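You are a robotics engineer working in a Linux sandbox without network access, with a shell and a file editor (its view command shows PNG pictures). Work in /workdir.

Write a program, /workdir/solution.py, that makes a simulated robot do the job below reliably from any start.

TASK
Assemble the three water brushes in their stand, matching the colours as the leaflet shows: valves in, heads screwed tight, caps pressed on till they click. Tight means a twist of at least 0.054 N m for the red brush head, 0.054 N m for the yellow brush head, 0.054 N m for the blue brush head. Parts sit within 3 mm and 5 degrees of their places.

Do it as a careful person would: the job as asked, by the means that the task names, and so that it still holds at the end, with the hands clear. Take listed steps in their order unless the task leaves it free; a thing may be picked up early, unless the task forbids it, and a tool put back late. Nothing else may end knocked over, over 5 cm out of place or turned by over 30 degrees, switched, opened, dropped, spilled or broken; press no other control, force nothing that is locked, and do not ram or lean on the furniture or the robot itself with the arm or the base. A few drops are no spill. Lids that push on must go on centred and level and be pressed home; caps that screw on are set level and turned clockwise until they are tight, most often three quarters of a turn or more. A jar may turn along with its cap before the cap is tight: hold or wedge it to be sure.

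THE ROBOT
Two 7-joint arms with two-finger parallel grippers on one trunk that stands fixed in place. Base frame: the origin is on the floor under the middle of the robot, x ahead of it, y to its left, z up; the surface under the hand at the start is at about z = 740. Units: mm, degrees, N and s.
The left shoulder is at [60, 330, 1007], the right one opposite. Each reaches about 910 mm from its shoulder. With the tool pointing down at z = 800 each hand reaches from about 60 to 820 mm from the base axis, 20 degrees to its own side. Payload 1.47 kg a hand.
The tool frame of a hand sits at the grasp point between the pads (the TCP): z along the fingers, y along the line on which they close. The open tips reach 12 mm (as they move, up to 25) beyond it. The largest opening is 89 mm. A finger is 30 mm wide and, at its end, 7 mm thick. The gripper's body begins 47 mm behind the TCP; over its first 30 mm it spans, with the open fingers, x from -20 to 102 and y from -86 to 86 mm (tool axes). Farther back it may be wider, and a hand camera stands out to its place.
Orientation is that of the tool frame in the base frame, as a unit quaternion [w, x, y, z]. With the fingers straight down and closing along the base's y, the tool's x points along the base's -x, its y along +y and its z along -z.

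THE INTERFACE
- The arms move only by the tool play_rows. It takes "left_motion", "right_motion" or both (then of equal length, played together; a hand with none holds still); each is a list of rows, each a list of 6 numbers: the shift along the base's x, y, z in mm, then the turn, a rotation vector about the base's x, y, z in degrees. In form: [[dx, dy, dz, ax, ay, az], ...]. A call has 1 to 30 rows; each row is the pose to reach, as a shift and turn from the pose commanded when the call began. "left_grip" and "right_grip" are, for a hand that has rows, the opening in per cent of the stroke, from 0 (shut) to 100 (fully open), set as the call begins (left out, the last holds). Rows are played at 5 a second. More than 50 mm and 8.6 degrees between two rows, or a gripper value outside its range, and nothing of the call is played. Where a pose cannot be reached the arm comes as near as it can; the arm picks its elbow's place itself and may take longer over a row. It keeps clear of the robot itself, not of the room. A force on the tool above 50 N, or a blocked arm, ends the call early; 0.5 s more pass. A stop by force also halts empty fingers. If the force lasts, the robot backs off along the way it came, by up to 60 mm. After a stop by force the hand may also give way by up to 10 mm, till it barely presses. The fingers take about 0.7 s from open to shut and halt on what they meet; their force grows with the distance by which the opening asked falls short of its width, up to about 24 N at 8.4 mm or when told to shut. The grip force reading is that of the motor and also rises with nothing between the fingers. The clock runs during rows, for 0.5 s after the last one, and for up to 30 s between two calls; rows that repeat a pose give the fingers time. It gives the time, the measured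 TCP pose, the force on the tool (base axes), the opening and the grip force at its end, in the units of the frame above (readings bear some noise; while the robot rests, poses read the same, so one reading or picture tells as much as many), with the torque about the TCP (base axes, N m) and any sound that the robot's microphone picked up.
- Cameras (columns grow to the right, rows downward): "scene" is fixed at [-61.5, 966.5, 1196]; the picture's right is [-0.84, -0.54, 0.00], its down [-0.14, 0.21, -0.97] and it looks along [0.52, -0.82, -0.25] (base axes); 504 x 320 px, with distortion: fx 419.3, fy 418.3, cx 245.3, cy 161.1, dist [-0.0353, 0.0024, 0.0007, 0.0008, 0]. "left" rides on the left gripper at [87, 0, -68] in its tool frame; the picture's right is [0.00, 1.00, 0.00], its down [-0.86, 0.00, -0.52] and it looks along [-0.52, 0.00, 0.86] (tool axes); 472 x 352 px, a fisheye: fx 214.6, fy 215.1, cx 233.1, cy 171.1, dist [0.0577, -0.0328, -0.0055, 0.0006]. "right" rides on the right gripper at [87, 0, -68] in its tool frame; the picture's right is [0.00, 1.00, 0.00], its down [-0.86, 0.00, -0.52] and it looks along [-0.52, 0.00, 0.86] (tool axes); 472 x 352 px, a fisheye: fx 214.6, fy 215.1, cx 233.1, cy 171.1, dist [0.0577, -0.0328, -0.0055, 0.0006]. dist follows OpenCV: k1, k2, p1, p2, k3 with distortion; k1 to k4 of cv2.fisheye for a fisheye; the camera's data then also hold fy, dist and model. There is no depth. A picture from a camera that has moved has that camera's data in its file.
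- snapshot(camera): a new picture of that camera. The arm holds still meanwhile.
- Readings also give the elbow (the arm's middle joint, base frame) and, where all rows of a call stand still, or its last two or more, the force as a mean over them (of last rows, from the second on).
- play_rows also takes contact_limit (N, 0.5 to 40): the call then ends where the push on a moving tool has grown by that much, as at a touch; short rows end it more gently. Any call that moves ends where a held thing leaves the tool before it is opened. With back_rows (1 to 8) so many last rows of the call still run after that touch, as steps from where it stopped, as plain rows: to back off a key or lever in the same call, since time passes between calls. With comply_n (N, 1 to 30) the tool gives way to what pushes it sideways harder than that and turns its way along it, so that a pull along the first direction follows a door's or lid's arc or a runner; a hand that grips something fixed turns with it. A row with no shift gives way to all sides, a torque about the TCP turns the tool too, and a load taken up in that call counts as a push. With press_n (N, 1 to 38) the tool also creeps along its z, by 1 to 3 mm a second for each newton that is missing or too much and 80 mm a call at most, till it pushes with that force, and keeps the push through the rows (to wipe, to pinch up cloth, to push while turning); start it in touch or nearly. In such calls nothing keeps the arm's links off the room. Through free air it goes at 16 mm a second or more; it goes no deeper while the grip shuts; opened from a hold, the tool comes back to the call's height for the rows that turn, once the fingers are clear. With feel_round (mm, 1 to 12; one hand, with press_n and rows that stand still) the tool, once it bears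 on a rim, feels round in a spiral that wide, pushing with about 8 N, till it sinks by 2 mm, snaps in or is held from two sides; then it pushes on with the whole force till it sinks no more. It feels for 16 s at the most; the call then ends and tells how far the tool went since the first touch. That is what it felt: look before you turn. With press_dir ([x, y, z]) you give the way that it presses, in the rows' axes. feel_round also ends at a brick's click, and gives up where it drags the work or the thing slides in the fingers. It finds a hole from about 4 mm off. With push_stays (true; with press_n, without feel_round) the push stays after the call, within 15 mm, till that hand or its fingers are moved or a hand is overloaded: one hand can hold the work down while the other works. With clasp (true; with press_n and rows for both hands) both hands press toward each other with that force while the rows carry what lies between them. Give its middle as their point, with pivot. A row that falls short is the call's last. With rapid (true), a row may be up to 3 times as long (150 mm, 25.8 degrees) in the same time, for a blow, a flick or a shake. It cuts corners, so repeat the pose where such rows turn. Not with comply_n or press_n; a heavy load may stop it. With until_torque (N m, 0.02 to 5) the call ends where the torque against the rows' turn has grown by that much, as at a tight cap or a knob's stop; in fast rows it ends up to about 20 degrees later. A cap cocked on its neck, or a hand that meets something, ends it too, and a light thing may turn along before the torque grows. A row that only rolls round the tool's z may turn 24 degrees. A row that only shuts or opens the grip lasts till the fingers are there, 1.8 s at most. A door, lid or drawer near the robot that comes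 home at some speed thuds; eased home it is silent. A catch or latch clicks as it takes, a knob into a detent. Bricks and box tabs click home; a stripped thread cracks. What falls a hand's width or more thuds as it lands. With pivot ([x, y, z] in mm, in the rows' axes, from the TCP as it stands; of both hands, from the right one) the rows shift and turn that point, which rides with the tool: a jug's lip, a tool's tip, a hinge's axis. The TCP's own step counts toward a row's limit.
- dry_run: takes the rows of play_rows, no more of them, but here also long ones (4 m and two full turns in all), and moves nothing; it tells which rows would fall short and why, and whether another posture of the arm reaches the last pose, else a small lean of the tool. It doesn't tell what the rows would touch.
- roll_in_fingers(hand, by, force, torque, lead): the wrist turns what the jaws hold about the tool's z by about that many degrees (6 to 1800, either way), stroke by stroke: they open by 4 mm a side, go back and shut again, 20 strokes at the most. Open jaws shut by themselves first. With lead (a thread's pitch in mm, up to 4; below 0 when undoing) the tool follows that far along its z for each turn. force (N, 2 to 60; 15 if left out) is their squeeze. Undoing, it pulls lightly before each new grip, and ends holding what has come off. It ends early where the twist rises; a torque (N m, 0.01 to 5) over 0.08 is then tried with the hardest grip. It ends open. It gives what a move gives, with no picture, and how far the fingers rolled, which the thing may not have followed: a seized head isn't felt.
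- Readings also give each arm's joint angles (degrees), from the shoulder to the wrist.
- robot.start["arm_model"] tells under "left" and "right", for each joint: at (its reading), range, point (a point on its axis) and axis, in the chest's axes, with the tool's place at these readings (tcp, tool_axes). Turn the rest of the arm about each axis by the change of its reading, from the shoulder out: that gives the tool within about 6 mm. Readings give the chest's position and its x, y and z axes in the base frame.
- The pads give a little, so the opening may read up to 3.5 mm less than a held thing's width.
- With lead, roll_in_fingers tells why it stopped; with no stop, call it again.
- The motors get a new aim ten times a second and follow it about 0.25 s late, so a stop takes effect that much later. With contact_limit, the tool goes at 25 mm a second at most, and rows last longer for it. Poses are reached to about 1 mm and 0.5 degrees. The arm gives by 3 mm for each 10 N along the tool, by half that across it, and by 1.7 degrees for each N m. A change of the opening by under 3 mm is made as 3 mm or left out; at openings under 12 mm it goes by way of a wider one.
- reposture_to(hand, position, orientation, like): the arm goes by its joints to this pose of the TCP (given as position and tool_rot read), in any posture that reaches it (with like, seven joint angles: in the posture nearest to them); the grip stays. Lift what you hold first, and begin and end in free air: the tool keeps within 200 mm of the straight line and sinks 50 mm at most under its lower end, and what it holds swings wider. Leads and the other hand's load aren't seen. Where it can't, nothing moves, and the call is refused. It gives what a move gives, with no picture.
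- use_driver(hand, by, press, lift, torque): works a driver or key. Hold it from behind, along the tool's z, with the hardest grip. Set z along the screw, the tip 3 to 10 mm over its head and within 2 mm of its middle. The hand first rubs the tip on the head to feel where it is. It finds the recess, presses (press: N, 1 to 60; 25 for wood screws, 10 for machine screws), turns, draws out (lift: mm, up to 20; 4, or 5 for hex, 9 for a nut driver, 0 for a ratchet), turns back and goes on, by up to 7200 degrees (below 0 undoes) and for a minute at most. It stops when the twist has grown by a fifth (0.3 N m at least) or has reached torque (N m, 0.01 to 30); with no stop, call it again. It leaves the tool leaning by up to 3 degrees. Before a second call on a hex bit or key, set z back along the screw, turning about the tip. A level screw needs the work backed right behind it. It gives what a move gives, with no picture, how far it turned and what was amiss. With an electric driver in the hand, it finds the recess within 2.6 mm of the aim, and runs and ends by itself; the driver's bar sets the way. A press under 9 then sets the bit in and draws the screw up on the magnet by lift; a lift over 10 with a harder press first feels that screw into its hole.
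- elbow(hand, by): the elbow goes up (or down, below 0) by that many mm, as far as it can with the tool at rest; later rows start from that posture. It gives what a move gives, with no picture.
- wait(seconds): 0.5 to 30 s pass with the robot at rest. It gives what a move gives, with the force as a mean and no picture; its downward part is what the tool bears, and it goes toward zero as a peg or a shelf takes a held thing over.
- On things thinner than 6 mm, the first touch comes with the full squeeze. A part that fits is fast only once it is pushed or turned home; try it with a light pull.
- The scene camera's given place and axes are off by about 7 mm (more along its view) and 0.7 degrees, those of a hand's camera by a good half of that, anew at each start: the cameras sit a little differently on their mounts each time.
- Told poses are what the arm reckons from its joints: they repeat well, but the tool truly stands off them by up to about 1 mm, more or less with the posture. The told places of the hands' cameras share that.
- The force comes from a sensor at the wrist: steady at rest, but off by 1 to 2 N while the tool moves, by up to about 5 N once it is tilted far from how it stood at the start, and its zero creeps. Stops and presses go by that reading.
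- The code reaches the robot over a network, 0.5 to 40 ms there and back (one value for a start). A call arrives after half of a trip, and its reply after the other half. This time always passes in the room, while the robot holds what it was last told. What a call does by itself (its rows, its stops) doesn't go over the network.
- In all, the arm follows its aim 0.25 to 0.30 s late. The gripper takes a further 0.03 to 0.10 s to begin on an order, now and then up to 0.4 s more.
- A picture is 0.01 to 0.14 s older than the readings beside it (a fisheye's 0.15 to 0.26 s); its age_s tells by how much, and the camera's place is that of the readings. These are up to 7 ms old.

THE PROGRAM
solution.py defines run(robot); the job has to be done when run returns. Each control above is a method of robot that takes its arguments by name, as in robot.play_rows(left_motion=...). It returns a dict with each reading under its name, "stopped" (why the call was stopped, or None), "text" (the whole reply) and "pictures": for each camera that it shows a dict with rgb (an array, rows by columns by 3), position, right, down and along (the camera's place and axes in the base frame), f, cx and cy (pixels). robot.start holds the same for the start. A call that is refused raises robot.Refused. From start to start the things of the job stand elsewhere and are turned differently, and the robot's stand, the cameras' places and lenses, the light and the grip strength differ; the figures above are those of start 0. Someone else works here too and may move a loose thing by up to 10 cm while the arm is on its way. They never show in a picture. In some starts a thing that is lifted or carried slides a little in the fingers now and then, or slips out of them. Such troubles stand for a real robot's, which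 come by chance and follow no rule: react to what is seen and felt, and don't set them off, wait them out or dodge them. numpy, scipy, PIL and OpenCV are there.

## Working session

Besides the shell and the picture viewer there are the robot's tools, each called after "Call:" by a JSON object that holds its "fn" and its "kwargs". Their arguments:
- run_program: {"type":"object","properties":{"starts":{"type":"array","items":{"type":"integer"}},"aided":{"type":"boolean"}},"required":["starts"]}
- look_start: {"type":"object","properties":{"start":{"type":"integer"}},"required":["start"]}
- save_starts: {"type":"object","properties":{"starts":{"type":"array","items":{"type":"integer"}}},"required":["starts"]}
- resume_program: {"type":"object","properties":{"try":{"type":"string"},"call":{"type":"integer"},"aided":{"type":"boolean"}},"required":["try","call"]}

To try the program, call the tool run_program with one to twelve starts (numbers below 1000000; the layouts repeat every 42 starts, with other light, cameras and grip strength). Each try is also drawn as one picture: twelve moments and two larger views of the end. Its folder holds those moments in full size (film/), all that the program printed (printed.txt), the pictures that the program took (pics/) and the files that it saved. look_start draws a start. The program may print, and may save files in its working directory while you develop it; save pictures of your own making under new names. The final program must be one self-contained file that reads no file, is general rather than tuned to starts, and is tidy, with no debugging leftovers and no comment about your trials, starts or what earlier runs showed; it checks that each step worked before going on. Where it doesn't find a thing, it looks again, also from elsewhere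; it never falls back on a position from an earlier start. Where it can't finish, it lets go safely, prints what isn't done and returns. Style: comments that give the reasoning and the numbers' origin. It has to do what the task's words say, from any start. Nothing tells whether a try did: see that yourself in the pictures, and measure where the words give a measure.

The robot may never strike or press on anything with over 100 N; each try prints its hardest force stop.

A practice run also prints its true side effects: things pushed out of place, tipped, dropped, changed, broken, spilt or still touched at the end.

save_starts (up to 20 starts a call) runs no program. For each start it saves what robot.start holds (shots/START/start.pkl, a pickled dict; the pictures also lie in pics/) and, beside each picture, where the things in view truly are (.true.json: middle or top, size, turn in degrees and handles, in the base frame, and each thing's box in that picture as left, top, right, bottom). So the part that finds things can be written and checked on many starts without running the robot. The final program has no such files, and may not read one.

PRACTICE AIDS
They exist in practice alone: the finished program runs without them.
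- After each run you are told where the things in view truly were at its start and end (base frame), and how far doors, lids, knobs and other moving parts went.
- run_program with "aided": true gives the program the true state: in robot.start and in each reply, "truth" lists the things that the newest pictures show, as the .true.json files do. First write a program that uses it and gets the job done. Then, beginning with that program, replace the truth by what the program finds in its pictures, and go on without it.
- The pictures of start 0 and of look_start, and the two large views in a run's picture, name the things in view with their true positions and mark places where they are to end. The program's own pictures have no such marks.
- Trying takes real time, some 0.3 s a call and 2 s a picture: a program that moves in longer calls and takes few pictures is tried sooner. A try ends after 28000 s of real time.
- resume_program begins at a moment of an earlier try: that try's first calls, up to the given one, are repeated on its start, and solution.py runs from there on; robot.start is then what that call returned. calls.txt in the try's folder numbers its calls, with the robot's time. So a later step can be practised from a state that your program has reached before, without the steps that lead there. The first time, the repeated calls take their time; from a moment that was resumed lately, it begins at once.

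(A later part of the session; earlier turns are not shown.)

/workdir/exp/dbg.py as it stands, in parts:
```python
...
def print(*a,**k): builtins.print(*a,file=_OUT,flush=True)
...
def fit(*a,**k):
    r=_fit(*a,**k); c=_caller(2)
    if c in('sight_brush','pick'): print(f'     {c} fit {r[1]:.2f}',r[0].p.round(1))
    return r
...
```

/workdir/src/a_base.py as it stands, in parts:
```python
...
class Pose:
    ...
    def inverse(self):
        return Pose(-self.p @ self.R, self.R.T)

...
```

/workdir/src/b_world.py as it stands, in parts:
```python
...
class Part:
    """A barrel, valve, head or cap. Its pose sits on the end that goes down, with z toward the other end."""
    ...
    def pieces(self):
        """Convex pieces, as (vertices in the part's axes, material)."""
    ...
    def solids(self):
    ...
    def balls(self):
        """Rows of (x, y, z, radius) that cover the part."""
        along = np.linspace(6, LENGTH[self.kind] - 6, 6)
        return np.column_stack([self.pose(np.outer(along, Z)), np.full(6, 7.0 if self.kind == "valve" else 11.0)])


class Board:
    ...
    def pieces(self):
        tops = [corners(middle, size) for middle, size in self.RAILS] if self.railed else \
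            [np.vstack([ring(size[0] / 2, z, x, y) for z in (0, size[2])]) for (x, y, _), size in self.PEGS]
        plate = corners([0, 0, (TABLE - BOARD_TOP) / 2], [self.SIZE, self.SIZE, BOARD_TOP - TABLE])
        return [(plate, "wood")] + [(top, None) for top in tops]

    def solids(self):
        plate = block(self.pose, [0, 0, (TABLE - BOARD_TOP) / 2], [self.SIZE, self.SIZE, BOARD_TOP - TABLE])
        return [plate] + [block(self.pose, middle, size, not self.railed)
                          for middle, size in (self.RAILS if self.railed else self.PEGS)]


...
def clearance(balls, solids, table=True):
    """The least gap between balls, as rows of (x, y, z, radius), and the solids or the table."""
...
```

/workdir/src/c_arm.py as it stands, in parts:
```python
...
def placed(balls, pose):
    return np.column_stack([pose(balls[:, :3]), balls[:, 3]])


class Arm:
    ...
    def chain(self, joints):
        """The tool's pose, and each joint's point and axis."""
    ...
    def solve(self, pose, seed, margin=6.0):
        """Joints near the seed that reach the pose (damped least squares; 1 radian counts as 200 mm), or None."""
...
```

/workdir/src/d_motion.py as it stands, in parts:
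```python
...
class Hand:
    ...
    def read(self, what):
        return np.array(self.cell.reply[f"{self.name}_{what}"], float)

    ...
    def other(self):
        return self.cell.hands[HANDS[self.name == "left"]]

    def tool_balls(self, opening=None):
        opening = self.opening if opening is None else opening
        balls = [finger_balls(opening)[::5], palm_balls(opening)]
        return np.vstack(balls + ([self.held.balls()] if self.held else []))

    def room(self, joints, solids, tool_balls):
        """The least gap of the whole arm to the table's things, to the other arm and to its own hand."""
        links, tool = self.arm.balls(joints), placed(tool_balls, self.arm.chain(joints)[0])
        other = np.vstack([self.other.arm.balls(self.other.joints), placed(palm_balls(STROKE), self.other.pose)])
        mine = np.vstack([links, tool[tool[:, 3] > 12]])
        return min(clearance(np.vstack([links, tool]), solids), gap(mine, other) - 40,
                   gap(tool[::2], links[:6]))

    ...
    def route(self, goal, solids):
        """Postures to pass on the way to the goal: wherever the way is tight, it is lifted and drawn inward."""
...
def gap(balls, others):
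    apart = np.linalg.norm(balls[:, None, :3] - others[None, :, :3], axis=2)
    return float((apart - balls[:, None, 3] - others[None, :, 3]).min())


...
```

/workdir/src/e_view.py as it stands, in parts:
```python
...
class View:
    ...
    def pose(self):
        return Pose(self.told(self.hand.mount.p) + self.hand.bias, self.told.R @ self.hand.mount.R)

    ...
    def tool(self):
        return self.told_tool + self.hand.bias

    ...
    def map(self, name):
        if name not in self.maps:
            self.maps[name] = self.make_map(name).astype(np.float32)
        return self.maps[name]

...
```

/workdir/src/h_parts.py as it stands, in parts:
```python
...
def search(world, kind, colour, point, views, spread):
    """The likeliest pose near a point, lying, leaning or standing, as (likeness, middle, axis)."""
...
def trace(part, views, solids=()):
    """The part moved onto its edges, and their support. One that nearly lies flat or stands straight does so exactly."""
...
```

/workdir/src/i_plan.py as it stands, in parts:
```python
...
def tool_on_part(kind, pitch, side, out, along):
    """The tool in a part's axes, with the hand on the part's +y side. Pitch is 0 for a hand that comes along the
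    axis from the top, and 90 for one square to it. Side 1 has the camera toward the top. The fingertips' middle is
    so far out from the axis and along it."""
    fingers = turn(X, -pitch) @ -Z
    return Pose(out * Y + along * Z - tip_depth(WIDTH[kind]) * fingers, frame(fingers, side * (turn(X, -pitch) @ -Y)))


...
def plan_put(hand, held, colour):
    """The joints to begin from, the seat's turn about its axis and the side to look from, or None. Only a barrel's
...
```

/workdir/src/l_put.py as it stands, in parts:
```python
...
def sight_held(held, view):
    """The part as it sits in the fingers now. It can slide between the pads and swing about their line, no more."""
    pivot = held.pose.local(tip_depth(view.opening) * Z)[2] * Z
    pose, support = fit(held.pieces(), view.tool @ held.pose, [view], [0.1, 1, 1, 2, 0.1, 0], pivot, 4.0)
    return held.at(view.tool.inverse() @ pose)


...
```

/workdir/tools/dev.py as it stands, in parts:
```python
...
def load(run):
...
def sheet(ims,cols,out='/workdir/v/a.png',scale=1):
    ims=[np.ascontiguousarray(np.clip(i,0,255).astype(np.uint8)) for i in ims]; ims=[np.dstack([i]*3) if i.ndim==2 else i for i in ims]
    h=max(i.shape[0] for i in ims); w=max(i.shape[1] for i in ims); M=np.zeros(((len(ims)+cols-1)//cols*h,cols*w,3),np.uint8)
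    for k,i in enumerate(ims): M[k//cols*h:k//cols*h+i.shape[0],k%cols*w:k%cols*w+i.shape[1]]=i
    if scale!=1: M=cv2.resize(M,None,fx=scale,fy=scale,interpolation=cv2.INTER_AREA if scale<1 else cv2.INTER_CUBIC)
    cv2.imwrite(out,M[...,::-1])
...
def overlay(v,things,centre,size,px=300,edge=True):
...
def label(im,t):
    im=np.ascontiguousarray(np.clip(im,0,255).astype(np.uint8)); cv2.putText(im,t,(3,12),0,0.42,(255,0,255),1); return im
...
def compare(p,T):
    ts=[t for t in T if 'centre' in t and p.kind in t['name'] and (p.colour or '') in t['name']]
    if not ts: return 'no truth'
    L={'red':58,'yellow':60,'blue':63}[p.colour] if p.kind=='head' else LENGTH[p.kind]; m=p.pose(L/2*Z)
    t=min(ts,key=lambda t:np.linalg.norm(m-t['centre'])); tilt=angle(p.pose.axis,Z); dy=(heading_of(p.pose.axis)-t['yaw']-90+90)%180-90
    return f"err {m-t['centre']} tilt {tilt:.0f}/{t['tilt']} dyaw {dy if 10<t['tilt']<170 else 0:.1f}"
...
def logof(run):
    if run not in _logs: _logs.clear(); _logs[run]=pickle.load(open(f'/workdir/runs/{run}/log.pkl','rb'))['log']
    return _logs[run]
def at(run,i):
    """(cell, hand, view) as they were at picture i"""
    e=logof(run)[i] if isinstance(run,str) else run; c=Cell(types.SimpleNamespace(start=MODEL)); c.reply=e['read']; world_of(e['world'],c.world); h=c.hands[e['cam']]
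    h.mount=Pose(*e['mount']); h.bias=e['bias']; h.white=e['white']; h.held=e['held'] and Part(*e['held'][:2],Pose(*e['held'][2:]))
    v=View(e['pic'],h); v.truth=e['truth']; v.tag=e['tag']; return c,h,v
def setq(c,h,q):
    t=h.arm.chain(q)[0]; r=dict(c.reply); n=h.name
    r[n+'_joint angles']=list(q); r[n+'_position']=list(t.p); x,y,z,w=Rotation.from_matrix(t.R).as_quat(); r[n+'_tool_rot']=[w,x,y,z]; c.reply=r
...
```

View /workdir/v/a.png

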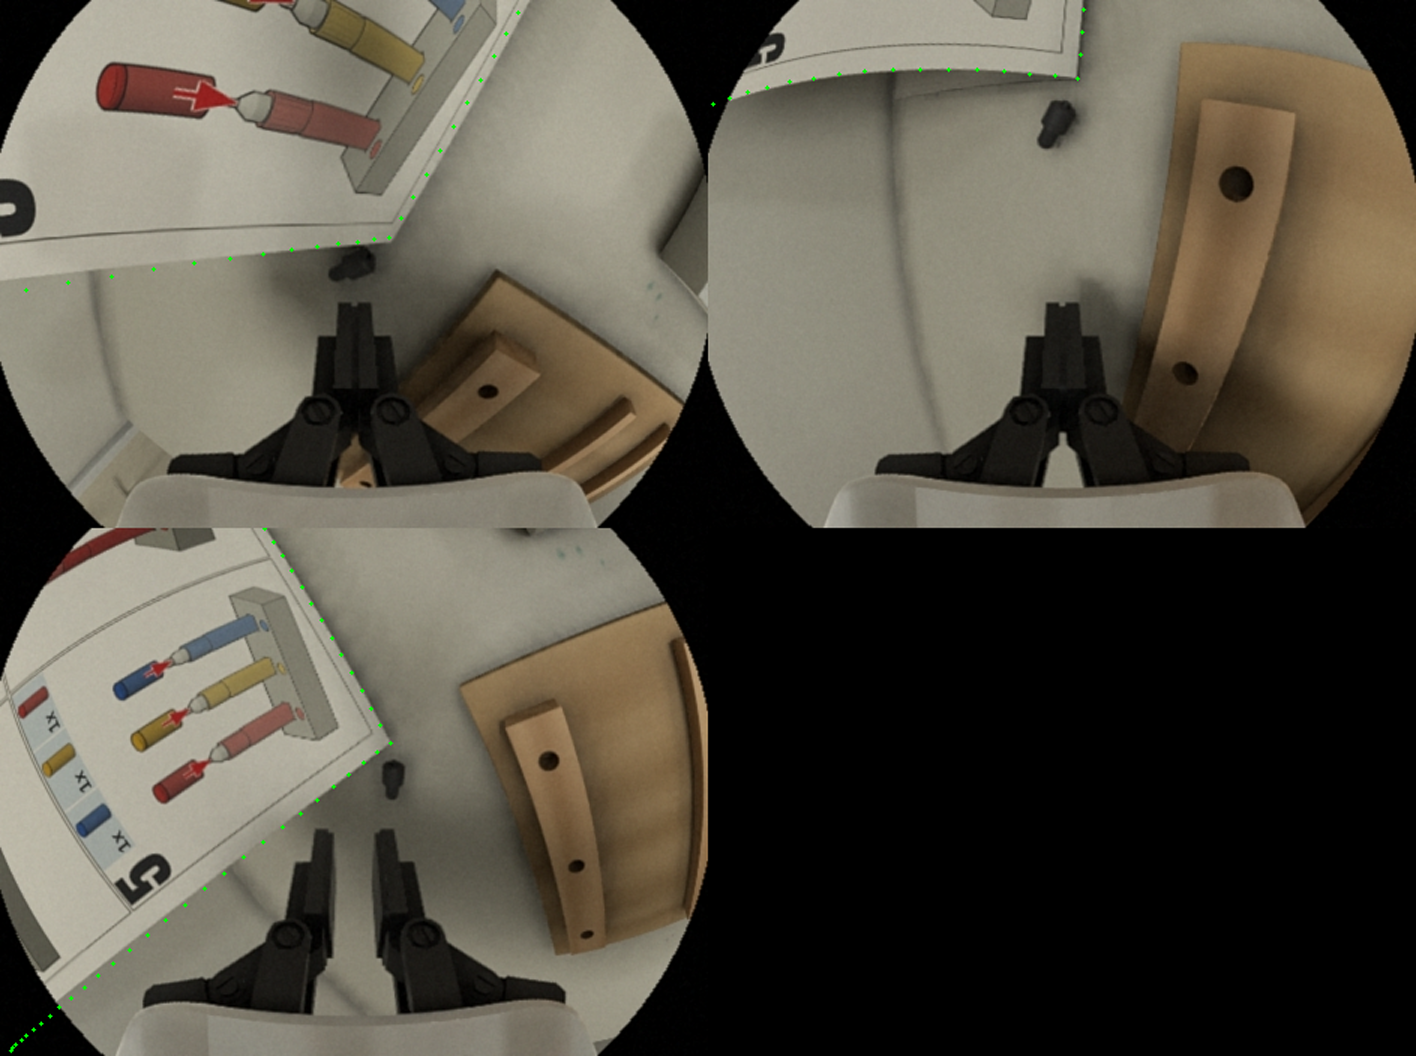

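```bash
cd /workdir && ls shots | wc -l; ls shots/5 shots/5/pics; python - <<'E'
import json,glob
seen={}
for f in glob.glob('shots/5/pics/*.true.json'):
    d=json.load(open(f))
    for t in (d if isinstance(d,list) else d.get('things',d)):
        print(f[-20:],{k:v for k,v in t.items() if k!='box'})
    break
E
ls exp tools
```

```text
46
shots/5:
pics
start.pkl

shots/5/pics:
000_left.json
000_left.png
000_left.true.json
000_right.json
000_right.png
000_right.true.json
000_scene.json
000_scene.png
000_scene.true.json
/000_scene.true.json {'name': 'water brush stand', 'centre': [646.0, 93.0, 758.0], 'size': [176.0, 72.0, 36.0], 'yaw': -179.0, 'tilt': 0, 'foot_top_z': [740.0, 776.0]}
/000_scene.true.json {'name': 'red water brush barrel', 'centre': [664.0, 212.0, 768.0], 'size': [20.0, 15.0, 102.0], 'yaw': -90.0, 'tilt': 90, 'foot_top_z': [761.0, 776.0]}
/000_scene.true.json {'name': 'flow valve', 'centre': [845.0, 206.0, 746.0], 'size': [12.0, 12.0, 22.0], 'yaw': -33.0, 'tilt': 90, 'foot_top_z': [737.0, 754.0]}
/000_scene.true.json {'name': 'yellow water brush barrel', 'centre': [663.0, 336.0, 768.0], 'size': [20.0, 15.0, 102.0], 'yaw': -90.0, 'tilt': 90, 'foot_top_z': [761.0, 776.0]}
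/000_scene.true.json {'name': 'flow valve', 'centre': [632.0, 372.0, 760.0], 'size': [12.0, 12.0, 22.0], 'yaw': -102.0, 'tilt': 0, 'foot_top_z': [749.0, 771.0]}
/000_scene.true.json {'name': 'blue water brush barrel', 'centre': [663.0, 274.0, 768.0], 'size': [20.0, 15.0, 102.0], 'yaw': -90.0, 'tilt': 90, 'foot_top_z': [761.0, 776.0]}
/000_scene.true.json {'name': 'flow valve', 'centre': [665.0, 178.0, 760.0], 'size': [12.0, 12.0, 22.0], 'yaw': -61.0, 'tilt': 0, 'foot_top_z': [749.0, 771.0]}
/000_scene.true.json {'name': 'red brush head', 'centre': [717.0, -119.0, 758.0], 'size': [20.0, 20.0, 58.0], 'yaw': -26.0, 'tilt': 90, 'foot_top_z': [746.0, 770.0]}
/000_scene.true.json {'name': 'red brush cap', 'centre': [687.0, -71.0, 756.0], 'size': [20.0, 20.0, 49.0], 'yaw': 31.0, 'tilt': 74, 'foot_top_z': [739.0, 773.0]}
/000_scene.true.json {'name': 'yellow brush head', 'centre': [639.0, -57.0, 750.0], 'size': [20.0, 20.0, 60.0], 'yaw': 60.0, 'tilt': 90, 'foot_top_z': [737.0, 762.0]}
/000_scene.true.json {'name': 'yellow brush cap', 'centre': [815.0, -206.0, 750.0], 'size': [20.0, 20.0, 49.0], 'yaw': -7.0, 'tilt': 90, 'foot_top_z': [736.0, 763.0]}
/000_scene.true.json {'name': 'blue brush head', 'centre': [568.0, -124.0, 752.0], 'size': [20.0, 20.0, 63.0], 'yaw': 142.0, 'tilt': 112, 'foot_top_z': [730.0, 774.0]}
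/000_scene.true.json {'name': 'blue brush cap', 'centre': [696.0, -172.0, 759.0], 'size': [20.0, 20.0, 49.0], 'yaw': -32.0, 'tilt': 90, 'foot_top_z': [746.0, 771.0]}
/000_scene.true.json {'name': 'red painting shirt', 'centre': [612.0, -487.0, 762.0], 'corners': [[493.0, -507.0, 764.0], [560.0, -579.0, 746.0], [747.0, -510.0, 773.0], [549.0, -370.0, 747.0]], 'top_z': 803.0, 'own_corners': [[592.0, -529.0, 741.0], [626.0, -494.0, 762.0], [545.0, -571.0, 743.0], [686.0, -519.0, 741.0]], 'lies_open': 0.24, 'neck': [534.0, -387.0, 744.0]}
exp:
base.py
cam.py
col.py
collect.py
collect2.py
dbg.py
kin.py
more.py
one.py
p1.py
s1.py
t1.py
t10.py
t2.py
t3.py
t4.py
t5.py
t6.py
t7.py
t8.py
t9.py
v1.py

tools:
cases.py
dev.py
dump.py
layouts.py
lib0.py
mont.py
t.sh
tr.py
truth.py
up.py
zoom.py
```

View /workdir/v/lay0.png

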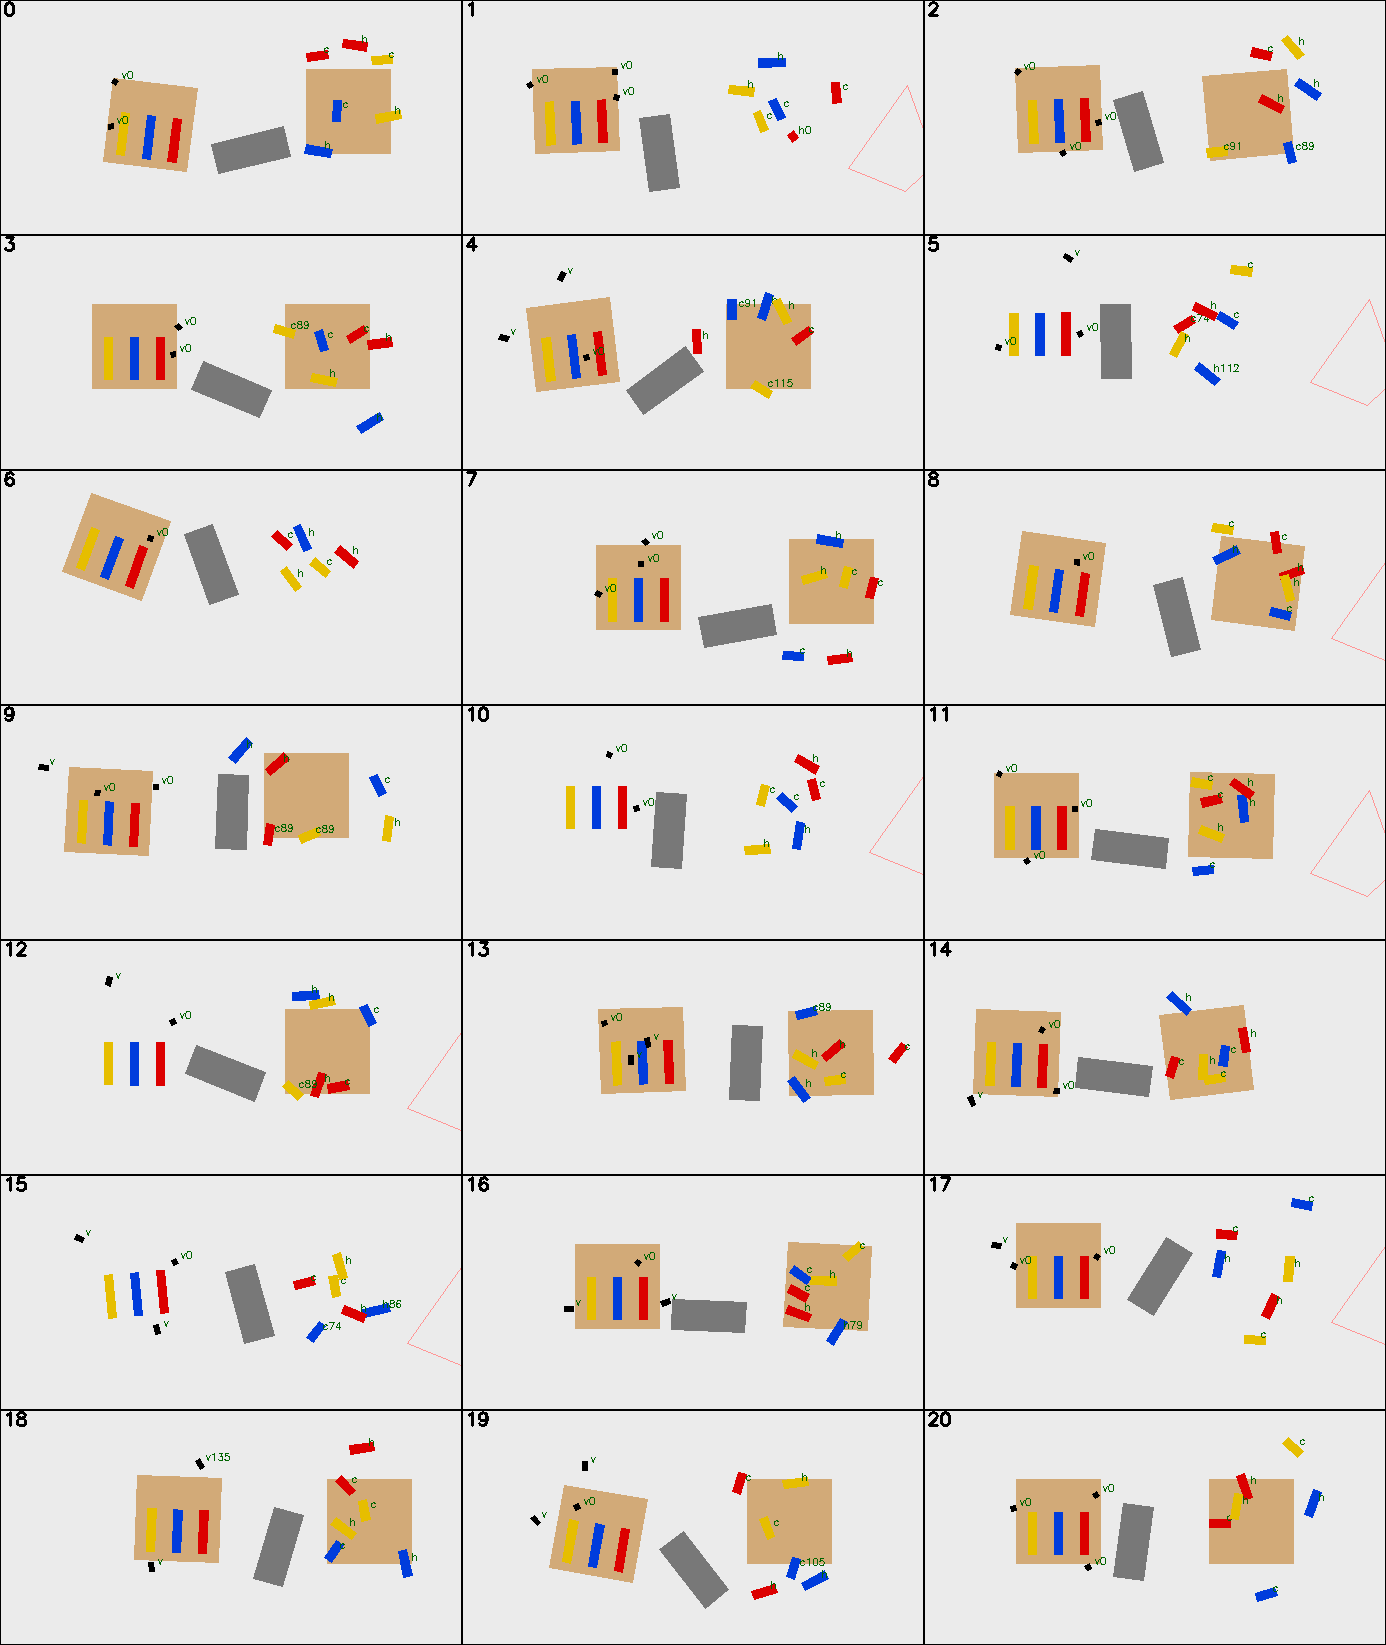

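View /workdir/v/lay1.png

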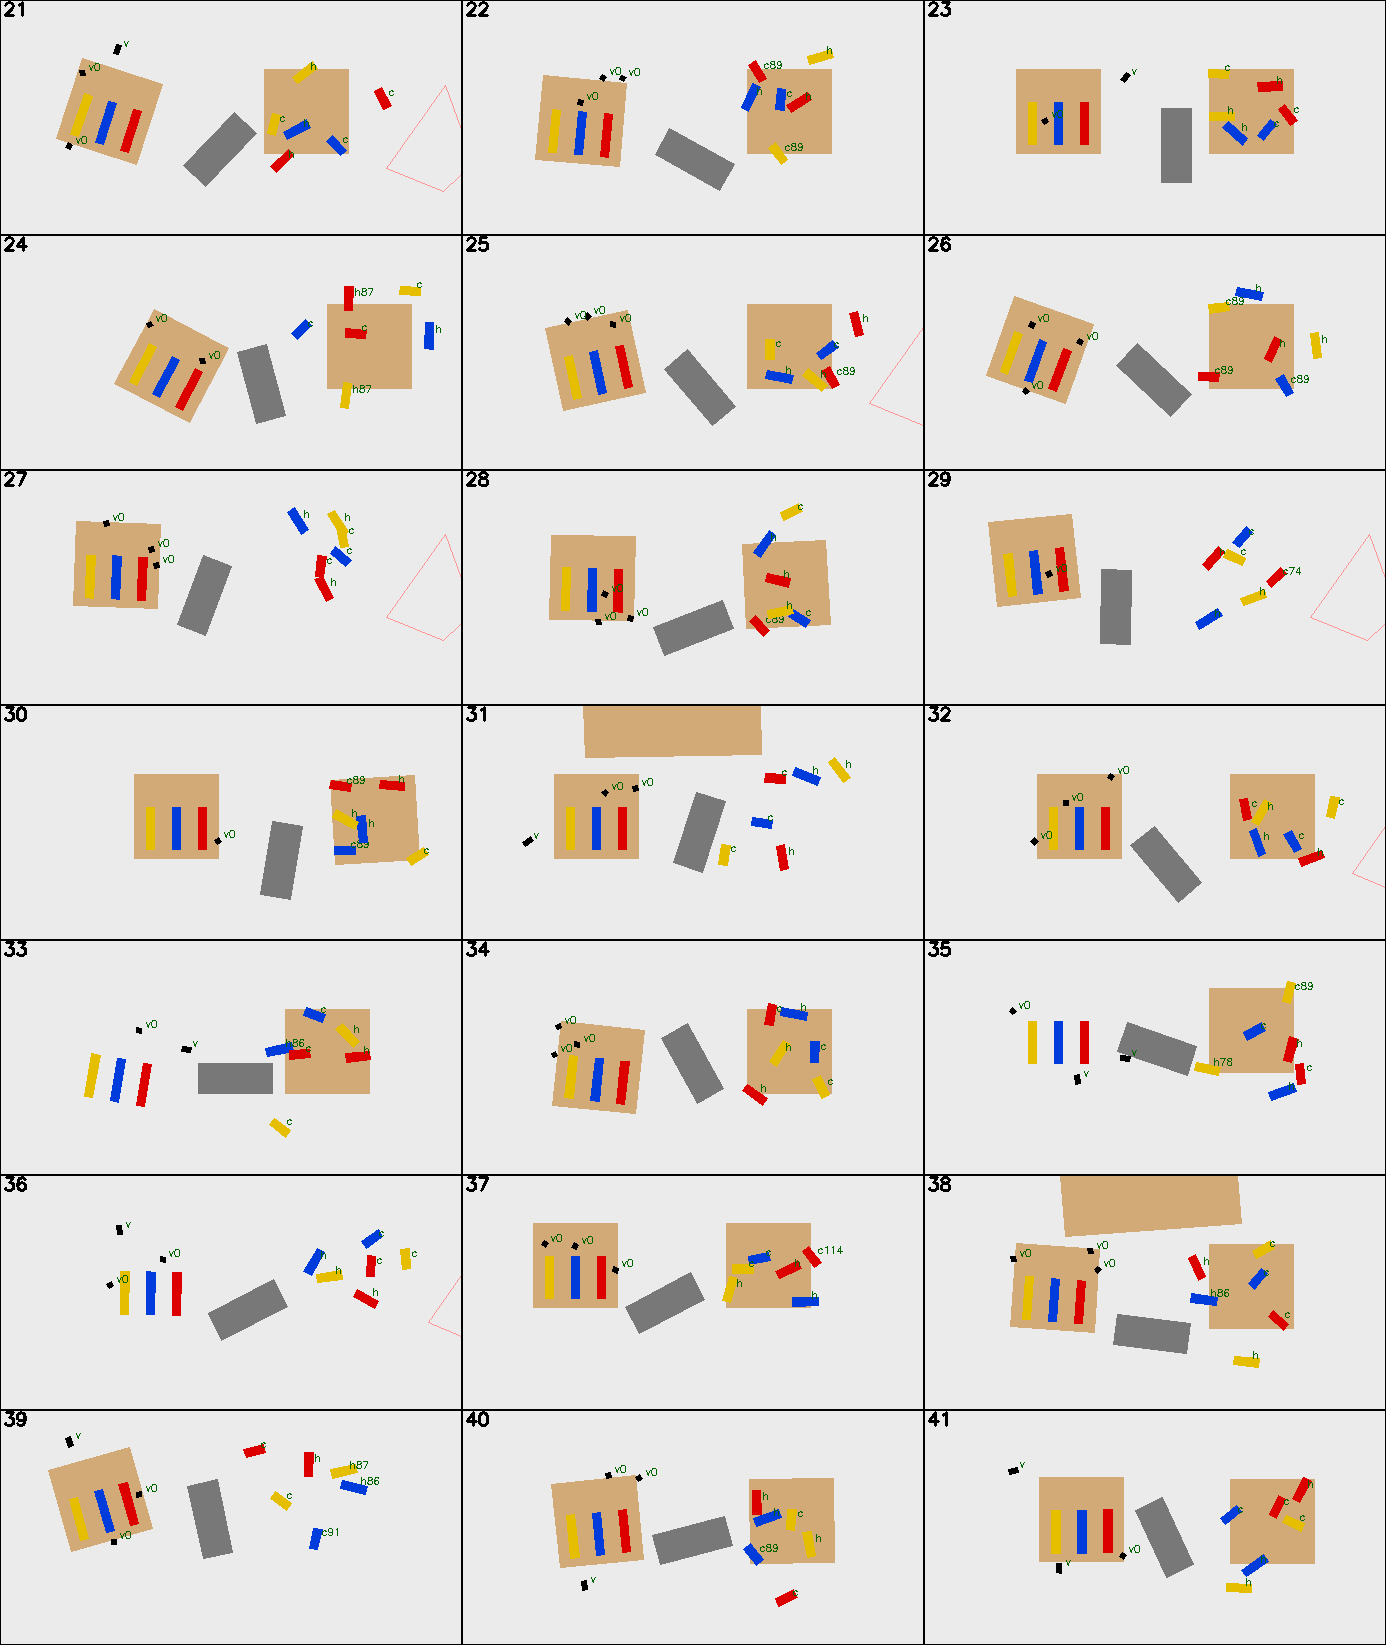

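```bash
cd /workdir && export OMP_NUM_THREADS=1 && grep -n -B6 "no clear way" runs/020_start[0-5]/trace.txt | cut -c1-170 | grep -v "touch\|fit" | head -50
```

```text
runs/020_start0/trace.txt-71-   examined yellow barrel [580.  257.4 767.7] [ 0.99 -0.12  0.  ] err [-1.   0.4 -0.3] tilt 90/90
runs/020_start0/trace.txt-72-PICK yellow barrel left t=216.8 pitch 70 side 1 tip [-3. 54.] open 29.0 merit 1.21 tilt 20
runs/020_start0/trace.txt-73-  pic 28 pick t=221.0
runs/020_start0/trace.txt-75-   picked w 20.0
runs/020_start0/trace.txt-76-PUT yellow barrel yellow t=229.2
runs/020_start0/trace.txt:77:the left hand finds no clear way
runs/020_start0/trace.txt-78-PUT yellow barrel yellow t=233.6
runs/020_start0/trace.txt:79:the left hand finds no clear way
runs/020_start0/trace.txt-80-PUT yellow barrel yellow t=240.1
runs/020_start0/trace.txt:81:the left hand finds no clear way
--
runs/020_start1/trace.txt-169-  pic 58 survey t=463.8
runs/020_start1/trace.txt-170-  pic 59 survey t=467.7
runs/020_start1/trace.txt-171-  pic 60 survey t=472.3
runs/020_start1/trace.txt-172-  pic 61 survey t=475.6
runs/020_start1/trace.txt-173-STOCK 475.6 stand [535.  82. 776.] boards 2 clutter 17 ['red cap [ 679. -341.  750.]', 'blue head [ 752. -206.  750.]', 'yellow head [ 685. 
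runs/020_start1/trace.txt-174-EXAMINE valve right t=475.6 [ 480. -455.  748.]
runs/020_start1/trace.txt:175:the right hand finds no clear way
--
runs/020_start4/trace.txt-46-   examined yellow barrel [602.5 344.4 768.3] [ 0.99  0.12 -0.  ] err [-0.5  0.4  0.3] tilt 90/90
runs/020_start4/trace.txt-47-PICK yellow barrel left t=157.0 pitch 70 side 1 tip [-4.5 54. ] open 29.0 merit 1.21 tilt 20
runs/020_start4/trace.txt-48-  pic 22 pick t=161.9
runs/020_start4/trace.txt-50-   picked w 20.1
runs/020_start4/trace.txt-51-PUT yellow barrel yellow t=169.8
runs/020_start4/trace.txt:52:the left hand finds no clear way
runs/020_start4/trace.txt-53-PUT yellow barrel yellow t=175.5
runs/020_start4/trace.txt:54:the left hand finds no clear way
runs/020_start4/trace.txt-55-PUT yellow barrel yellow t=183.1
runs/020_start4/trace.txt:56:the left hand finds no clear way
```

```bash
cd /workdir && export OMP_NUM_THREADS=1 && cat > exp/t1.py <<'E'
exec(open('tools/dev.py').read())
for run,i,al in(('020_start0',28,-3),('020_start4',22,-4.5)):
    c,h,v=at(run,i); w=c.world
    p=[p for p in w.loose if p.kind=='barrel' and p.colour=='yellow'][0]; w.loose.remove(p)
    h.held=Part('barrel','yellow',tool_on_part('barrel',70,1,al,54).inverse())
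    setq(c,h,h.arm.solve(h.pose+15*Z,h.joints)); c.reply['left_width']=20
    q,yaw,aside=plan_put(h,h.held,'yellow'); S=w.solids(); B=h.tool_balls()
    print(h.joints,q,h.room(h.joints,S,B),h.room(q,S,B))
    for s in np.linspace(0,1,21):
        j=h.joints+s*(q-h.joints); t=h.arm.chain(j)[0]; links=h.arm.balls(j); tool=placed(B,t)
        print(f'{s:.2f}',t.p.round(),round(h.room(j,S,B)),round(clearance(np.vstack([links,tool]),S)),round(gap(tool[::2],links[:6])))
    try: print(len(h.route(q,S)))
    except Trouble as e: print(e)
E
python exp/t1.py
```

```text
[ 18.4   36.43 -14.37  83.38   8.13  81.52  -4.52] [119.    40.53 -63.35 126.7  -64.97  37.09 137.06] 61.36580041803861 28.772202927889204
0.00 [591. 256. 858.] 61 61 303
0.05 [586. 249. 847.] 54 54 305
0.10 [582. 243. 839.] 46 46 307
0.15 [578. 236. 833.] 39 39 309
0.20 [576. 228. 830.] 34 34 310
0.25 [574. 219. 828.] 30 30 312
0.30 [572. 210. 827.] 27 27 313
0.35 [571. 199. 828.] 23 23 315
0.40 [570. 186. 830.] 21 21 316
0.45 [568. 172. 834.] 20 20 317
0.50 [566. 157. 838.] 20 20 318
0.55 [562. 140. 842.] 21 21 319
0.60 [558. 123. 847.] 15 15 320
0.65 [552. 104. 851.] 7 7 320
0.70 [544.  85. 856.] -3 -3 321
0.75 [535.  66. 860.] 5 5 321
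0.80 [524.  46. 865.] 10 10 318
0.85 [511.  27. 868.] 5 5 316
0.90 [496.   8. 871.] -3 -3 313
0.95 [480.  -9. 874.] 8 8 310
1.00 [462. -25. 876.] 29 29 306
the left hand finds no clear way
[-3.49 39.09  1.81 77.84  0.41 82.86  4.86] [ 98.89  29.49 -45.18 125.25 -62.38  59.02 139.17] 63.53795251231253 28.729961600067448
0.00 [614. 345. 857.] 64 64 302
0.05 [606. 331. 848.] 49 49 303
0.10 [599. 317. 841.] 37 37 304
0.15 [592. 304. 836.] 29 29 305
0.20 [586. 291. 832.] 24 24 306
0.25 [580. 279. 830.] 23 23 307
0.30 [575. 267. 829.] 22 22 308
0.35 [570. 255. 830.] 23 23 309
0.40 [565. 243. 831.] 27 27 310
0.45 [561. 230. 834.] 25 25 311
0.50 [556. 217. 837.] 16 16 312
0.55 [551. 203. 840.] 9 9 313
0.60 [546. 189. 845.] 4 4 314
0.65 [541. 174. 849.] 3 3 315
0.70 [534. 159. 853.] -1 -1 316
0.75 [527. 144. 858.] 0 0 316
0.80 [519. 128. 862.] 1 1 314
0.85 [511. 112. 866.] -5 -5 312
0.90 [501.  97. 870.] -5 -5 310
0.95 [490.  81. 873.] 11 11 308
1.00 [478.  66. 876.] 29 29 304
the left hand finds no clear way
```

```bash
cd /workdir && export OMP_NUM_THREADS=1 && grep -B14 -A12 "meet the robot" runs/020_start3/trace.txt | cut -c1-250 | head -50; grep -l "meet the robot\|out of reach" runs/0{1,2}*/trace.txt
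```

```text
  pic 62 survey t=513.1
  pic 63 survey t=516.9
  pic 64 survey t=522.3
  pic 65 survey t=525.6
STOCK 525.6 stand [528.   1. 776.] boards 2 clutter 18 ['valve [682. 342. 746.]', 'yellow head [ 552. -237.  759.]', 'red cap [ 663. -299.  760.]', 'red head [ 643. -369.  749.]', 'blue head [ 443. -315.  750.]', 'yellow cap [ 670. -126.  758.]', 'bl
EXAMINE valve right t=525.6 [697. -95. 746.]
  pic 66 examine t=547.5
  pic 67 examine t=553.4
   examined valve [697.  -95.2 746.4] [ 0.97 -0.22  0.  ] err [0.  0.2 0.4] tilt 90/90
PICK valve right t=553.4 pitch 90 side 1 tip [-3. 26.] open 20.4 merit 0.93 tilt 0
  pic 68 pick t=559.2
     pick fit 1.00 [684.5 -92.1 746.2]
   picked w 11.5
PUT valve yellow t=567.0
     > play_rows 583.3 right hand out of reach, approached as far as the arm can: row 2 (row 2: the arm would meet the robot's body; short by 5.0 mm and 2.0 degrees)
  pic 69 put t=584.3
     held 0.62 [-0.   0.5 -0.3] 0.4 err [-2.8  0.   2. ] tilt 2/2
     sight_brush fit 0.67 [528.4   1.8 776. ]
     brush 0.80 [528.4   1.1 850. ]
     > play_rows 585.4 right hand out of reach, approached as far as the arm can: row 1 (row 1: the arm would meet the robot's body; short by 5.0 mm and 2.0 degrees)
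  pic 70 put t=589.5
     held 0.72 [-0.   0.1 -0.1] 0.0 err [-2.4  0.6  1.1] tilt 0/1
     sight_brush fit 1.00 [528.4   3.6 776. ]
     brush 0.79 [528.    0.7 850. ]
   home [506.7  -2.  866.2]
     touch feel_in lim 3 at [507.3  -2.3 867.6] short [ 0.6 -0.3  6.4] F [ 0.  -0.6  1.1] w 11.5
   in True
PRESS valve yellow t=597.4
  pic 71 upright_over t=606.2
     sight_brush fit 0.99 [528.7   1.5 776. ]
     brush 0.72 [528.4   2.  850. ]
   over right [528.7   1.5 886.3] [('valve', [528.0, 1.0, 851.0], 0), ('barrel', [528.0, 1.0, 799.0], 0)]
runs/020_start3/trace.txt
runs/020_start5/trace.txt
```

```bash
cd /workdir && export OMP_NUM_THREADS=1 && grep -B3 -A2 "meet the robot\|out of reach" runs/020_start5/trace.txt | cut -c1-250 | head -20; cat > exp/t1.py <<'E'
exec(open('tools/dev.py').read())
c,h,v=at('020_start3',69)
print(h.joints,h.pose.p,h.pose.axis,h.read('elbow'),h.other.pose.p,h.other.read('elbow')); print(h.arm.chain(h.joints)[1]); print(h.arm.range.T)
print(h.arm.balls(h.joints).round())
# distribution of the links' nearness to the trunk axis over all logged pictures
out=[]
for r in range(6):
    for i,e in enumerate(logof(f'020_start{r}')):
        q=np.array(e['read'][e['cam']+'_joint angles']); hh=c.hands[e['cam']]; b=hh.arm.balls(q); P=hh.arm.chain(q)[1]
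        out.append((np.hypot(*P[3,:2]),r,i,e['tag'],e['cam'],P[3].round(),P[4].round(),q.round()))
for o in sorted(out,key=lambda o:o[0])[:10]: print(*o)
E
python exp/t1.py
```

```text
   over left [702.9  89.2 938.3] [('barrel', [702.0, 89.0, 799.0], 0), ('head', [702.0, 89.0, 867.0], 0), ('cap', [702.0, 89.0, 891.0], 0)]
     touch press lim 2 at [702.9  88.8 940.4] short [ 0.  -0.4  7.1] F [-0.6 -1.3  1.3] w 0.0
     touch press lim 14 at [703.3  89.2 940.4] short [ 0.4 -0.  17.1] F [-0.7 -1.3  1.5] w 0.0
     > play_rows 1498.2 left hand out of reach, approached as far as the arm can: row 2 (row 2: the arm is stretched; short by 15.0 mm and 0.0 degrees)
EXAMINE yellow cap right t=1498.2 [ 815. -205.  750.]
  pic 177 examine t=1506.8
[ 134.6   64.2  -75.7  134.7 -102.8   27.6 -175.3] [453.   29.9 899.3] [ 0.99  0.12 -0.  ] [ -92.8 -102.  1123. ] [ 430.1  520.2 1030. ] [ -36.1  331.8 1288.8]
[[  59.9  -330.   1006.9 ]
 [  59.9  -330.   1006.9 ]
 [-125.38 -142.22 1134.44]
 [ -93.08 -102.48 1122.75]
 [ 207.45    3.97  975.68]
 [ 207.45    3.97  975.68]
 [ 303.93   12.44  899.6 ]]
[[-175. -116. -175.   -3. -175.  -95. -175.]
 [ 175.  118.  175.  181.  175.  178.  175.]]
[[  60. -330. 1007.   68.]
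 [  22. -273. 1036.   68.]
 [ -17. -216. 1065.   68.]
 [ -55. -159. 1094.   68.]
 [ -93. -102. 1123.   68.]
 [ -93. -102. 1123.   62.]
 [ -94.  -26. 1135.   62.]
 [ -94.  -26. 1135.   54.]
 [ -51.  -22. 1112.   54.]
 [  -8.  -17. 1089.   54.]
 [  35.  -13. 1067.   54.]
 [  78.   -9. 1044.   54.]
 [ 121.   -5. 1021.   54.]
 [ 164.   -0.  998.   54.]
 [ 207.    4.  976.   54.]]
38.54278968246848 4 93 put right [  14.  -36. 1003.] [ 355. -100.  947.] [109.  89. -80. 132.  -1. -59.  87.]
78.11309980921112 0 18 put left [ -37.   69. 1111.] [280.  14. 972.] [121.  67. -75. 130. -30.  10. 114.]
79.98028591826653 4 92 put right [ -57.  -56. 1009.] [288. -92. 954.] [123.  88. -80. 142.  -0. -54.  88.]
90.48872366625925 3 70 put right [ -51.  -75. 1114.] [258. -11. 959.] [ 124.   66.  -73.  132. -118.   30. -163.]
128.5428192579809 2 125 put right [   5. -128. 1219.] [ 281.  -75. 1009.] [ 119.   41.  -75.  141. -162.   53. -150.]
138.44723386342727 3 69 put right [ -93. -102. 1123.] [207.   4. 976.] [ 135.   64.  -76.  135. -103.   28. -175.]
144.8991997204365 0 17 put left [ -98.  107. 1126.] [219.  40. 990.] [136.  64. -81. 142. -31.  13. 117.]
146.32519723885616 2 124 put right [   3. -146. 1234.] [226. -74. 972.] [ 121.   35.  -65.  147. -150.   60. -160.]
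153.47157782460036 3 165 examine right [  44. -147. 1241.] [ 295. -225. 1009.] [ 112.   37.  -88.  157. -154.    2.  141.]
154.96407957681342 0 24 put left [ 117.  102. 1189.] [ 316. -106.  988.] [ 82.  43. -29. 101. -73.  50. 134.]
```

```bash
cd /workdir && grep -h "^ \[" runs/020_start[0234]/trace.txt | sed -E 's/ 0\./ ./g; s/\] \[/, /g' | cut -c1-1100 | head -12
```

```text
 [100 .00, 100 .00, 100 -0.01, 100 -0.01, 100 -0.01, 100! -0.02, -83 -0.01, -80 -0.01, -77 .05, -74 .07, -71 .08, -68 .09, -65 .11]EXAMINE red head right t=729.7 [ 791. -311.  749.]
 [100 .00, 100 -0.01, 100 .00, 100 .00, 100 .00, 100! -0.01, -83 -0.01, -80 -0.01, -77 .05, -74 .09, -71 .09, -68 .15]EXAMINE blue head right t=876.8 [ 537. -226.  759.]
 [100 .00, 100 .00, 100 .00, 100 .01, 100 .00, 100! -0.05, -88 -0.01, -85 .00, -82 .00, -79 .08, -76 .09, -73 .09, -70 .15]EXAMINE blue cap right t=1014.7 [ 636. -252.  760.]
 [100 .00, 100 .01, 100 .00, 100 .01, 100 .00, 100! -0.08, -80 -0.02, -77 -0.01, -74 -0.01, -71 .04, -68 .09, -65 .09, -62 .23]EXAMINE yellow head right t=836.6 [ 774. -339.  749.]
 [100 .01, 100 .01, 100 .01, 100 -0.01, 100 .00, 100! .00, -83 .00, -80 .01, -77 .07, -74 .09, -71 .09, -68 .10, -65 .18]EXAMINE red head right t=967.0 [ 658. -263.  758.]
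 [100 .02, 100 .01, 100 .01, 100 .01, 100 .01, 100! -0.04, -91 .00, -88 .00, -85 .02, -82 .08, -79 .09, -76 .10, -73 .10, -70 .26]EXAMINE blue cap right t=1098.1 [ 535. -321.  758.]
 [100! .00, 25 .02, 28 .01, 31 .03, 34 .02, 37 .01, 40 .02, 43 .01, 46 .02, 49 .02, 52 .02, 100! .02, -0 .02, 3 .02, 6 .02, 9 .02, 12 .02, 15 .02, 18 .01, 21 .03, 24 .02, 27 .02, 100 .02, 100 .01, 100 .02, 100! .01, -24 .02, -21 .02, -18 .02, -15 .03, -12 .02, -9 .03, -6 .02, -3 .02, -0 .02, 3 .03, 100! .01, -80 .02, -77 .02, -74 .08, -71 .08, -68 .10, -65 .10, -62 .11, -59 .16]EXAMINE yellow head right t=1275.4 [ 552. -236.  758.]
 [100 .02, 100! .01, 84 .01, 87 .02, 90 .02, 93 .03, 96 .03, 99 .02, 102 .03, 105 .02, 108 .02, 111 .03, 100! .01, -17 .01, -14 .02, -11 .03, -8 .03, -5 .02, -2 .03, 1 .03, 4 .03, 7 .04, 10 .02, 100 .03, 100! .01, 0 .02, 3 .02, 6 .03, 9 .03, 12 .03, 15 .02, 18 .03, 21 .03, 24 .03, 27 .02, 100! .01, -88 .02, -85 .02, -82 .03, -79 .03, -76 .03, -73 .02, -70 .03, -67 .03, -64 .03, -61 .03, 100! .02, 13 .03, 16 .06, 19 .08, 22 .09, 25 .10, 28 .11, 31 .12, 34 .11, 37 .23]EXAMINE blue head right t=1439.9 [ 443. -315.  750.]
 [100! .02, 40 .02, 43 .02, 46 .03, 49 .04, 52 .04, 55 .03, 58 .03, 61 .03, 64 .03, 67 .04, 100 .03, 100 .03, 100! .02, -69 .02, -66 .02, -63 .03, -60 .04, -57 .03, -54 .03, -51 .03, -48 .03, -45 .04, -42 .04, 100 .04, 100! .03, 87 .04, 90 .08, 93 .09, 96 .10, 99 .10, 102 .11, 105 .13, 108 .16]EXAMINE yellow cap right t=1620.7 [ 670. -126.  759.]
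 [100 .01, 100 .01, 100 .01, 100 .01, 100 .00, 100! -0.05, -75 .00, -72 .00, -69 .01, -66 .08, -63 .09, -60 .09, -57 .17]EXAMINE yellow head right t=864.3 [ 703. -217.  759.]
 [100 .00, 100 .01, 100 .01, 100 .00, 100 .01, 100! -0.01, -78 -0.01, -75 .02, -72 .07, -69 .08, -66 .09, -63 .09, -60 .26]EXAMINE red head right t=998.6 [630.  -8. 751.]
 [100 .01, 100 .01, 100 .01, 100 .01, 100 .01, 100! .00, -91 .00, -88 .02, -85 .08, -82 .09, -79 .09, -76 .10, -73 .17]EXAMINE yellow cap right t=1138.7 [ 534. -160.  757.]
```

```bash
cd /workdir && python - <<'E'
import re,glob
for f in sorted(glob.glob('runs/01[6-9]_*/trace.txt')+glob.glob('runs/020*/trace.txt')):
    put=''
    for l in open(f):
        if 'PUT' in l: put=l.strip()
        m=re.search(r'held ([\d.]+) \[(.*?)\] ([\d.]+) err \[(.*?)\] tilt (\d+)/(\d+)',l)
        if m:
            e=[float(x) for x in m[4].split()]
            if max(map(abs,e))>2.4 or abs(int(m[5])-int(m[6]))>2: print(f[5:15],put,l.strip())
E
```

```text
020_start0 PUT yellow barrel yellow t=365.6 held 0.12 [-0. -0.  0.] 0.1 err [4.  3.  1.6] tilt 0/0
020_start0 PUT yellow barrel yellow t=365.6 held 0.36 [-0.   0.8 -2. ] 1.7 err [ 2.5  2.2 -0.8] tilt 2/0
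020_start1 PUT valve blue t=611.6 held 0.44 [ 0.  -0.8  0.5] 0.6 err [-2.9  1.4 -0.9] tilt 1/45
020_start1 PUT valve blue t=611.6 held 0.45 [ 0.  -0.2  0.1] 0.2 err [-3.3  1.3 -0.1] tilt 0/44
020_start3 PUT valve yellow t=382.7 held 0.32 [ 0.  -1.   0.3] 1.0 err [-2.2  2.4 -1.6] tilt 1/52
020_start3 PUT valve yellow t=382.7 held 0.62 [ 0.  -0.2  0.1] 0.1 err [-2.7  1.5 -2.2] tilt 0/51
020_start3 PUT valve yellow t=567.0 held 0.62 [-0.   0.5 -0.3] 0.4 err [-2.8  0.   2. ] tilt 2/2
020_start3 PUT yellow cap yellow t=1647.3 held 0.45 [-0.  -0.2  0.2] 0.3 err [-3.8 -0.9  0. ] tilt 0/10
020_start3 PUT yellow cap yellow t=1647.3 held 0.48 [-0.   0.2 -0.1] 0.2 err [-3.7 -0.3  0.2] tilt 0/11
020_start4 PUT yellow head yellow t=893.6 held 0.74 [ 0.    0.4  -0.25] 0.4 err [-1.2 -0.9 -0.6] tilt 0/3
020_start4 PUT yellow head yellow t=893.6 held 0.65 [0.   0.1  0.05] 0.1 err [-1.1 -0.8 -0.2] tilt 0/3
020_start4 PUT red head red t=1028.0 held 0.57 [-0.    1.   -0.25] 1.5 err [-0.4  0.2  2.5] tilt 2/4
020_start4 PUT yellow cap yellow t=1163.5 held 0.51 [-0.  -1.3  1. ] 1.3 err [1.7 1.9 0.1] tilt 1/10
020_start4 PUT yellow cap yellow t=1163.5 held 0.50 [-0.  -0.1  0.1] 0.2 err [1.9 1.9 0.7] tilt 0/8
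```

```bash
cd /workdir && export OMP_NUM_THREADS=1 && cat > tools/held_cases.py <<'E'
# collects pictures with a held part, and the truth, into v/held.pkl
exec(open('/workdir/tools/dev.py').read())
import os
F='/workdir/v/held.pkl'; C=pickle.load(open(F,'rb')) if os.path.exists(F) else {}
for f in sorted(glob.glob('/workdir/runs/*/log.pkl')):
    run=f.split('/')[-2]
    if run[:3]<'020' or any(k[0]==run for k in C): continue
    for i,e in enumerate(logof(run)):
        if e['held'] and e['truth'] and e['tag']=='put': C[run,i]=e
pickle.dump(C,open(F,'wb')); print(len(C))
E
python tools/held_cases.py; cat > exp/h1.py <<'E'
exec(open('tools/dev.py').read())
C=pickle.load(open('v/held.pkl','rb')); ims=[]
sel=[tuple(a.split(':')) for a in sys.argv[1:]]
for (run,i),e in C.items():
    if sel and (run,str(i)) not in sel: continue
    c,h,v=at(e,0); t0=time.time(); r=sight_held(h.held,v); dt=time.time()-t0
    s=fit(r.pieces(),v.tool@r.pose,[v],np.zeros(6),reach=1.5)[1]
    p=r.at(v.tool@r.pose); txt=compare(p,v.truth)
    if not sel: print(run,i,r,f'{s:.2f} {dt:.1f}s',txt[:60])
    else: ims.append(label(overlay(v,[p],p.middle,90 if p.kind!='valve' else 50,330),f'{run} {i} {s:.2f} {txt[-22:]}'))
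if sel: sheet(ims,4)
E
python exp/h1.py | awk '{print}' | grep -v "tilt [012]/[012] " 
```

```text
138
020_start1 79 valve 0.44 0.0s err [-2.87  1.4  -0.93] tilt 1/45 dyaw -9.0
020_start1 80 valve 0.44 0.0s err [-3.29  1.26 -0.11] tilt 0/44 dyaw -22.3
020_start3 41 valve 0.56 0.0s err [-2.08  2.31 -1.51] tilt 1/52 dyaw 29.1
020_start3 42 valve 0.62 0.0s err [-2.66  1.49 -2.19] tilt 0/51 dyaw 86.6
020_start3 173 yellow cap 0.45 0.0s err [-3.83 -0.91  0.03] tilt 0/10 dyaw 0.0
020_start3 174 yellow cap 0.48 0.0s err [-3.65 -0.29  0.15] tilt 0/11 dyaw -67.8
020_start4 86 yellow head 0.74 0.0s err [-1.17 -0.89 -0.63] tilt 0/3 dyaw 0.0
020_start4 87 yellow head 0.65 0.0s err [-1.1  -0.79 -0.17] tilt 0/3 dyaw 0.0
020_start4 93 red head 0.57 0.0s err [-0.4   0.22  2.45] tilt 2/4 dyaw 0.0
020_start4 98 yellow cap 0.51 0.0s err [1.71 1.88 0.08] tilt 1/10 dyaw 0.0
020_start4 99 yellow cap 0.50 0.0s err [1.94 1.87 0.71] tilt 0/8 dyaw 0.0
```

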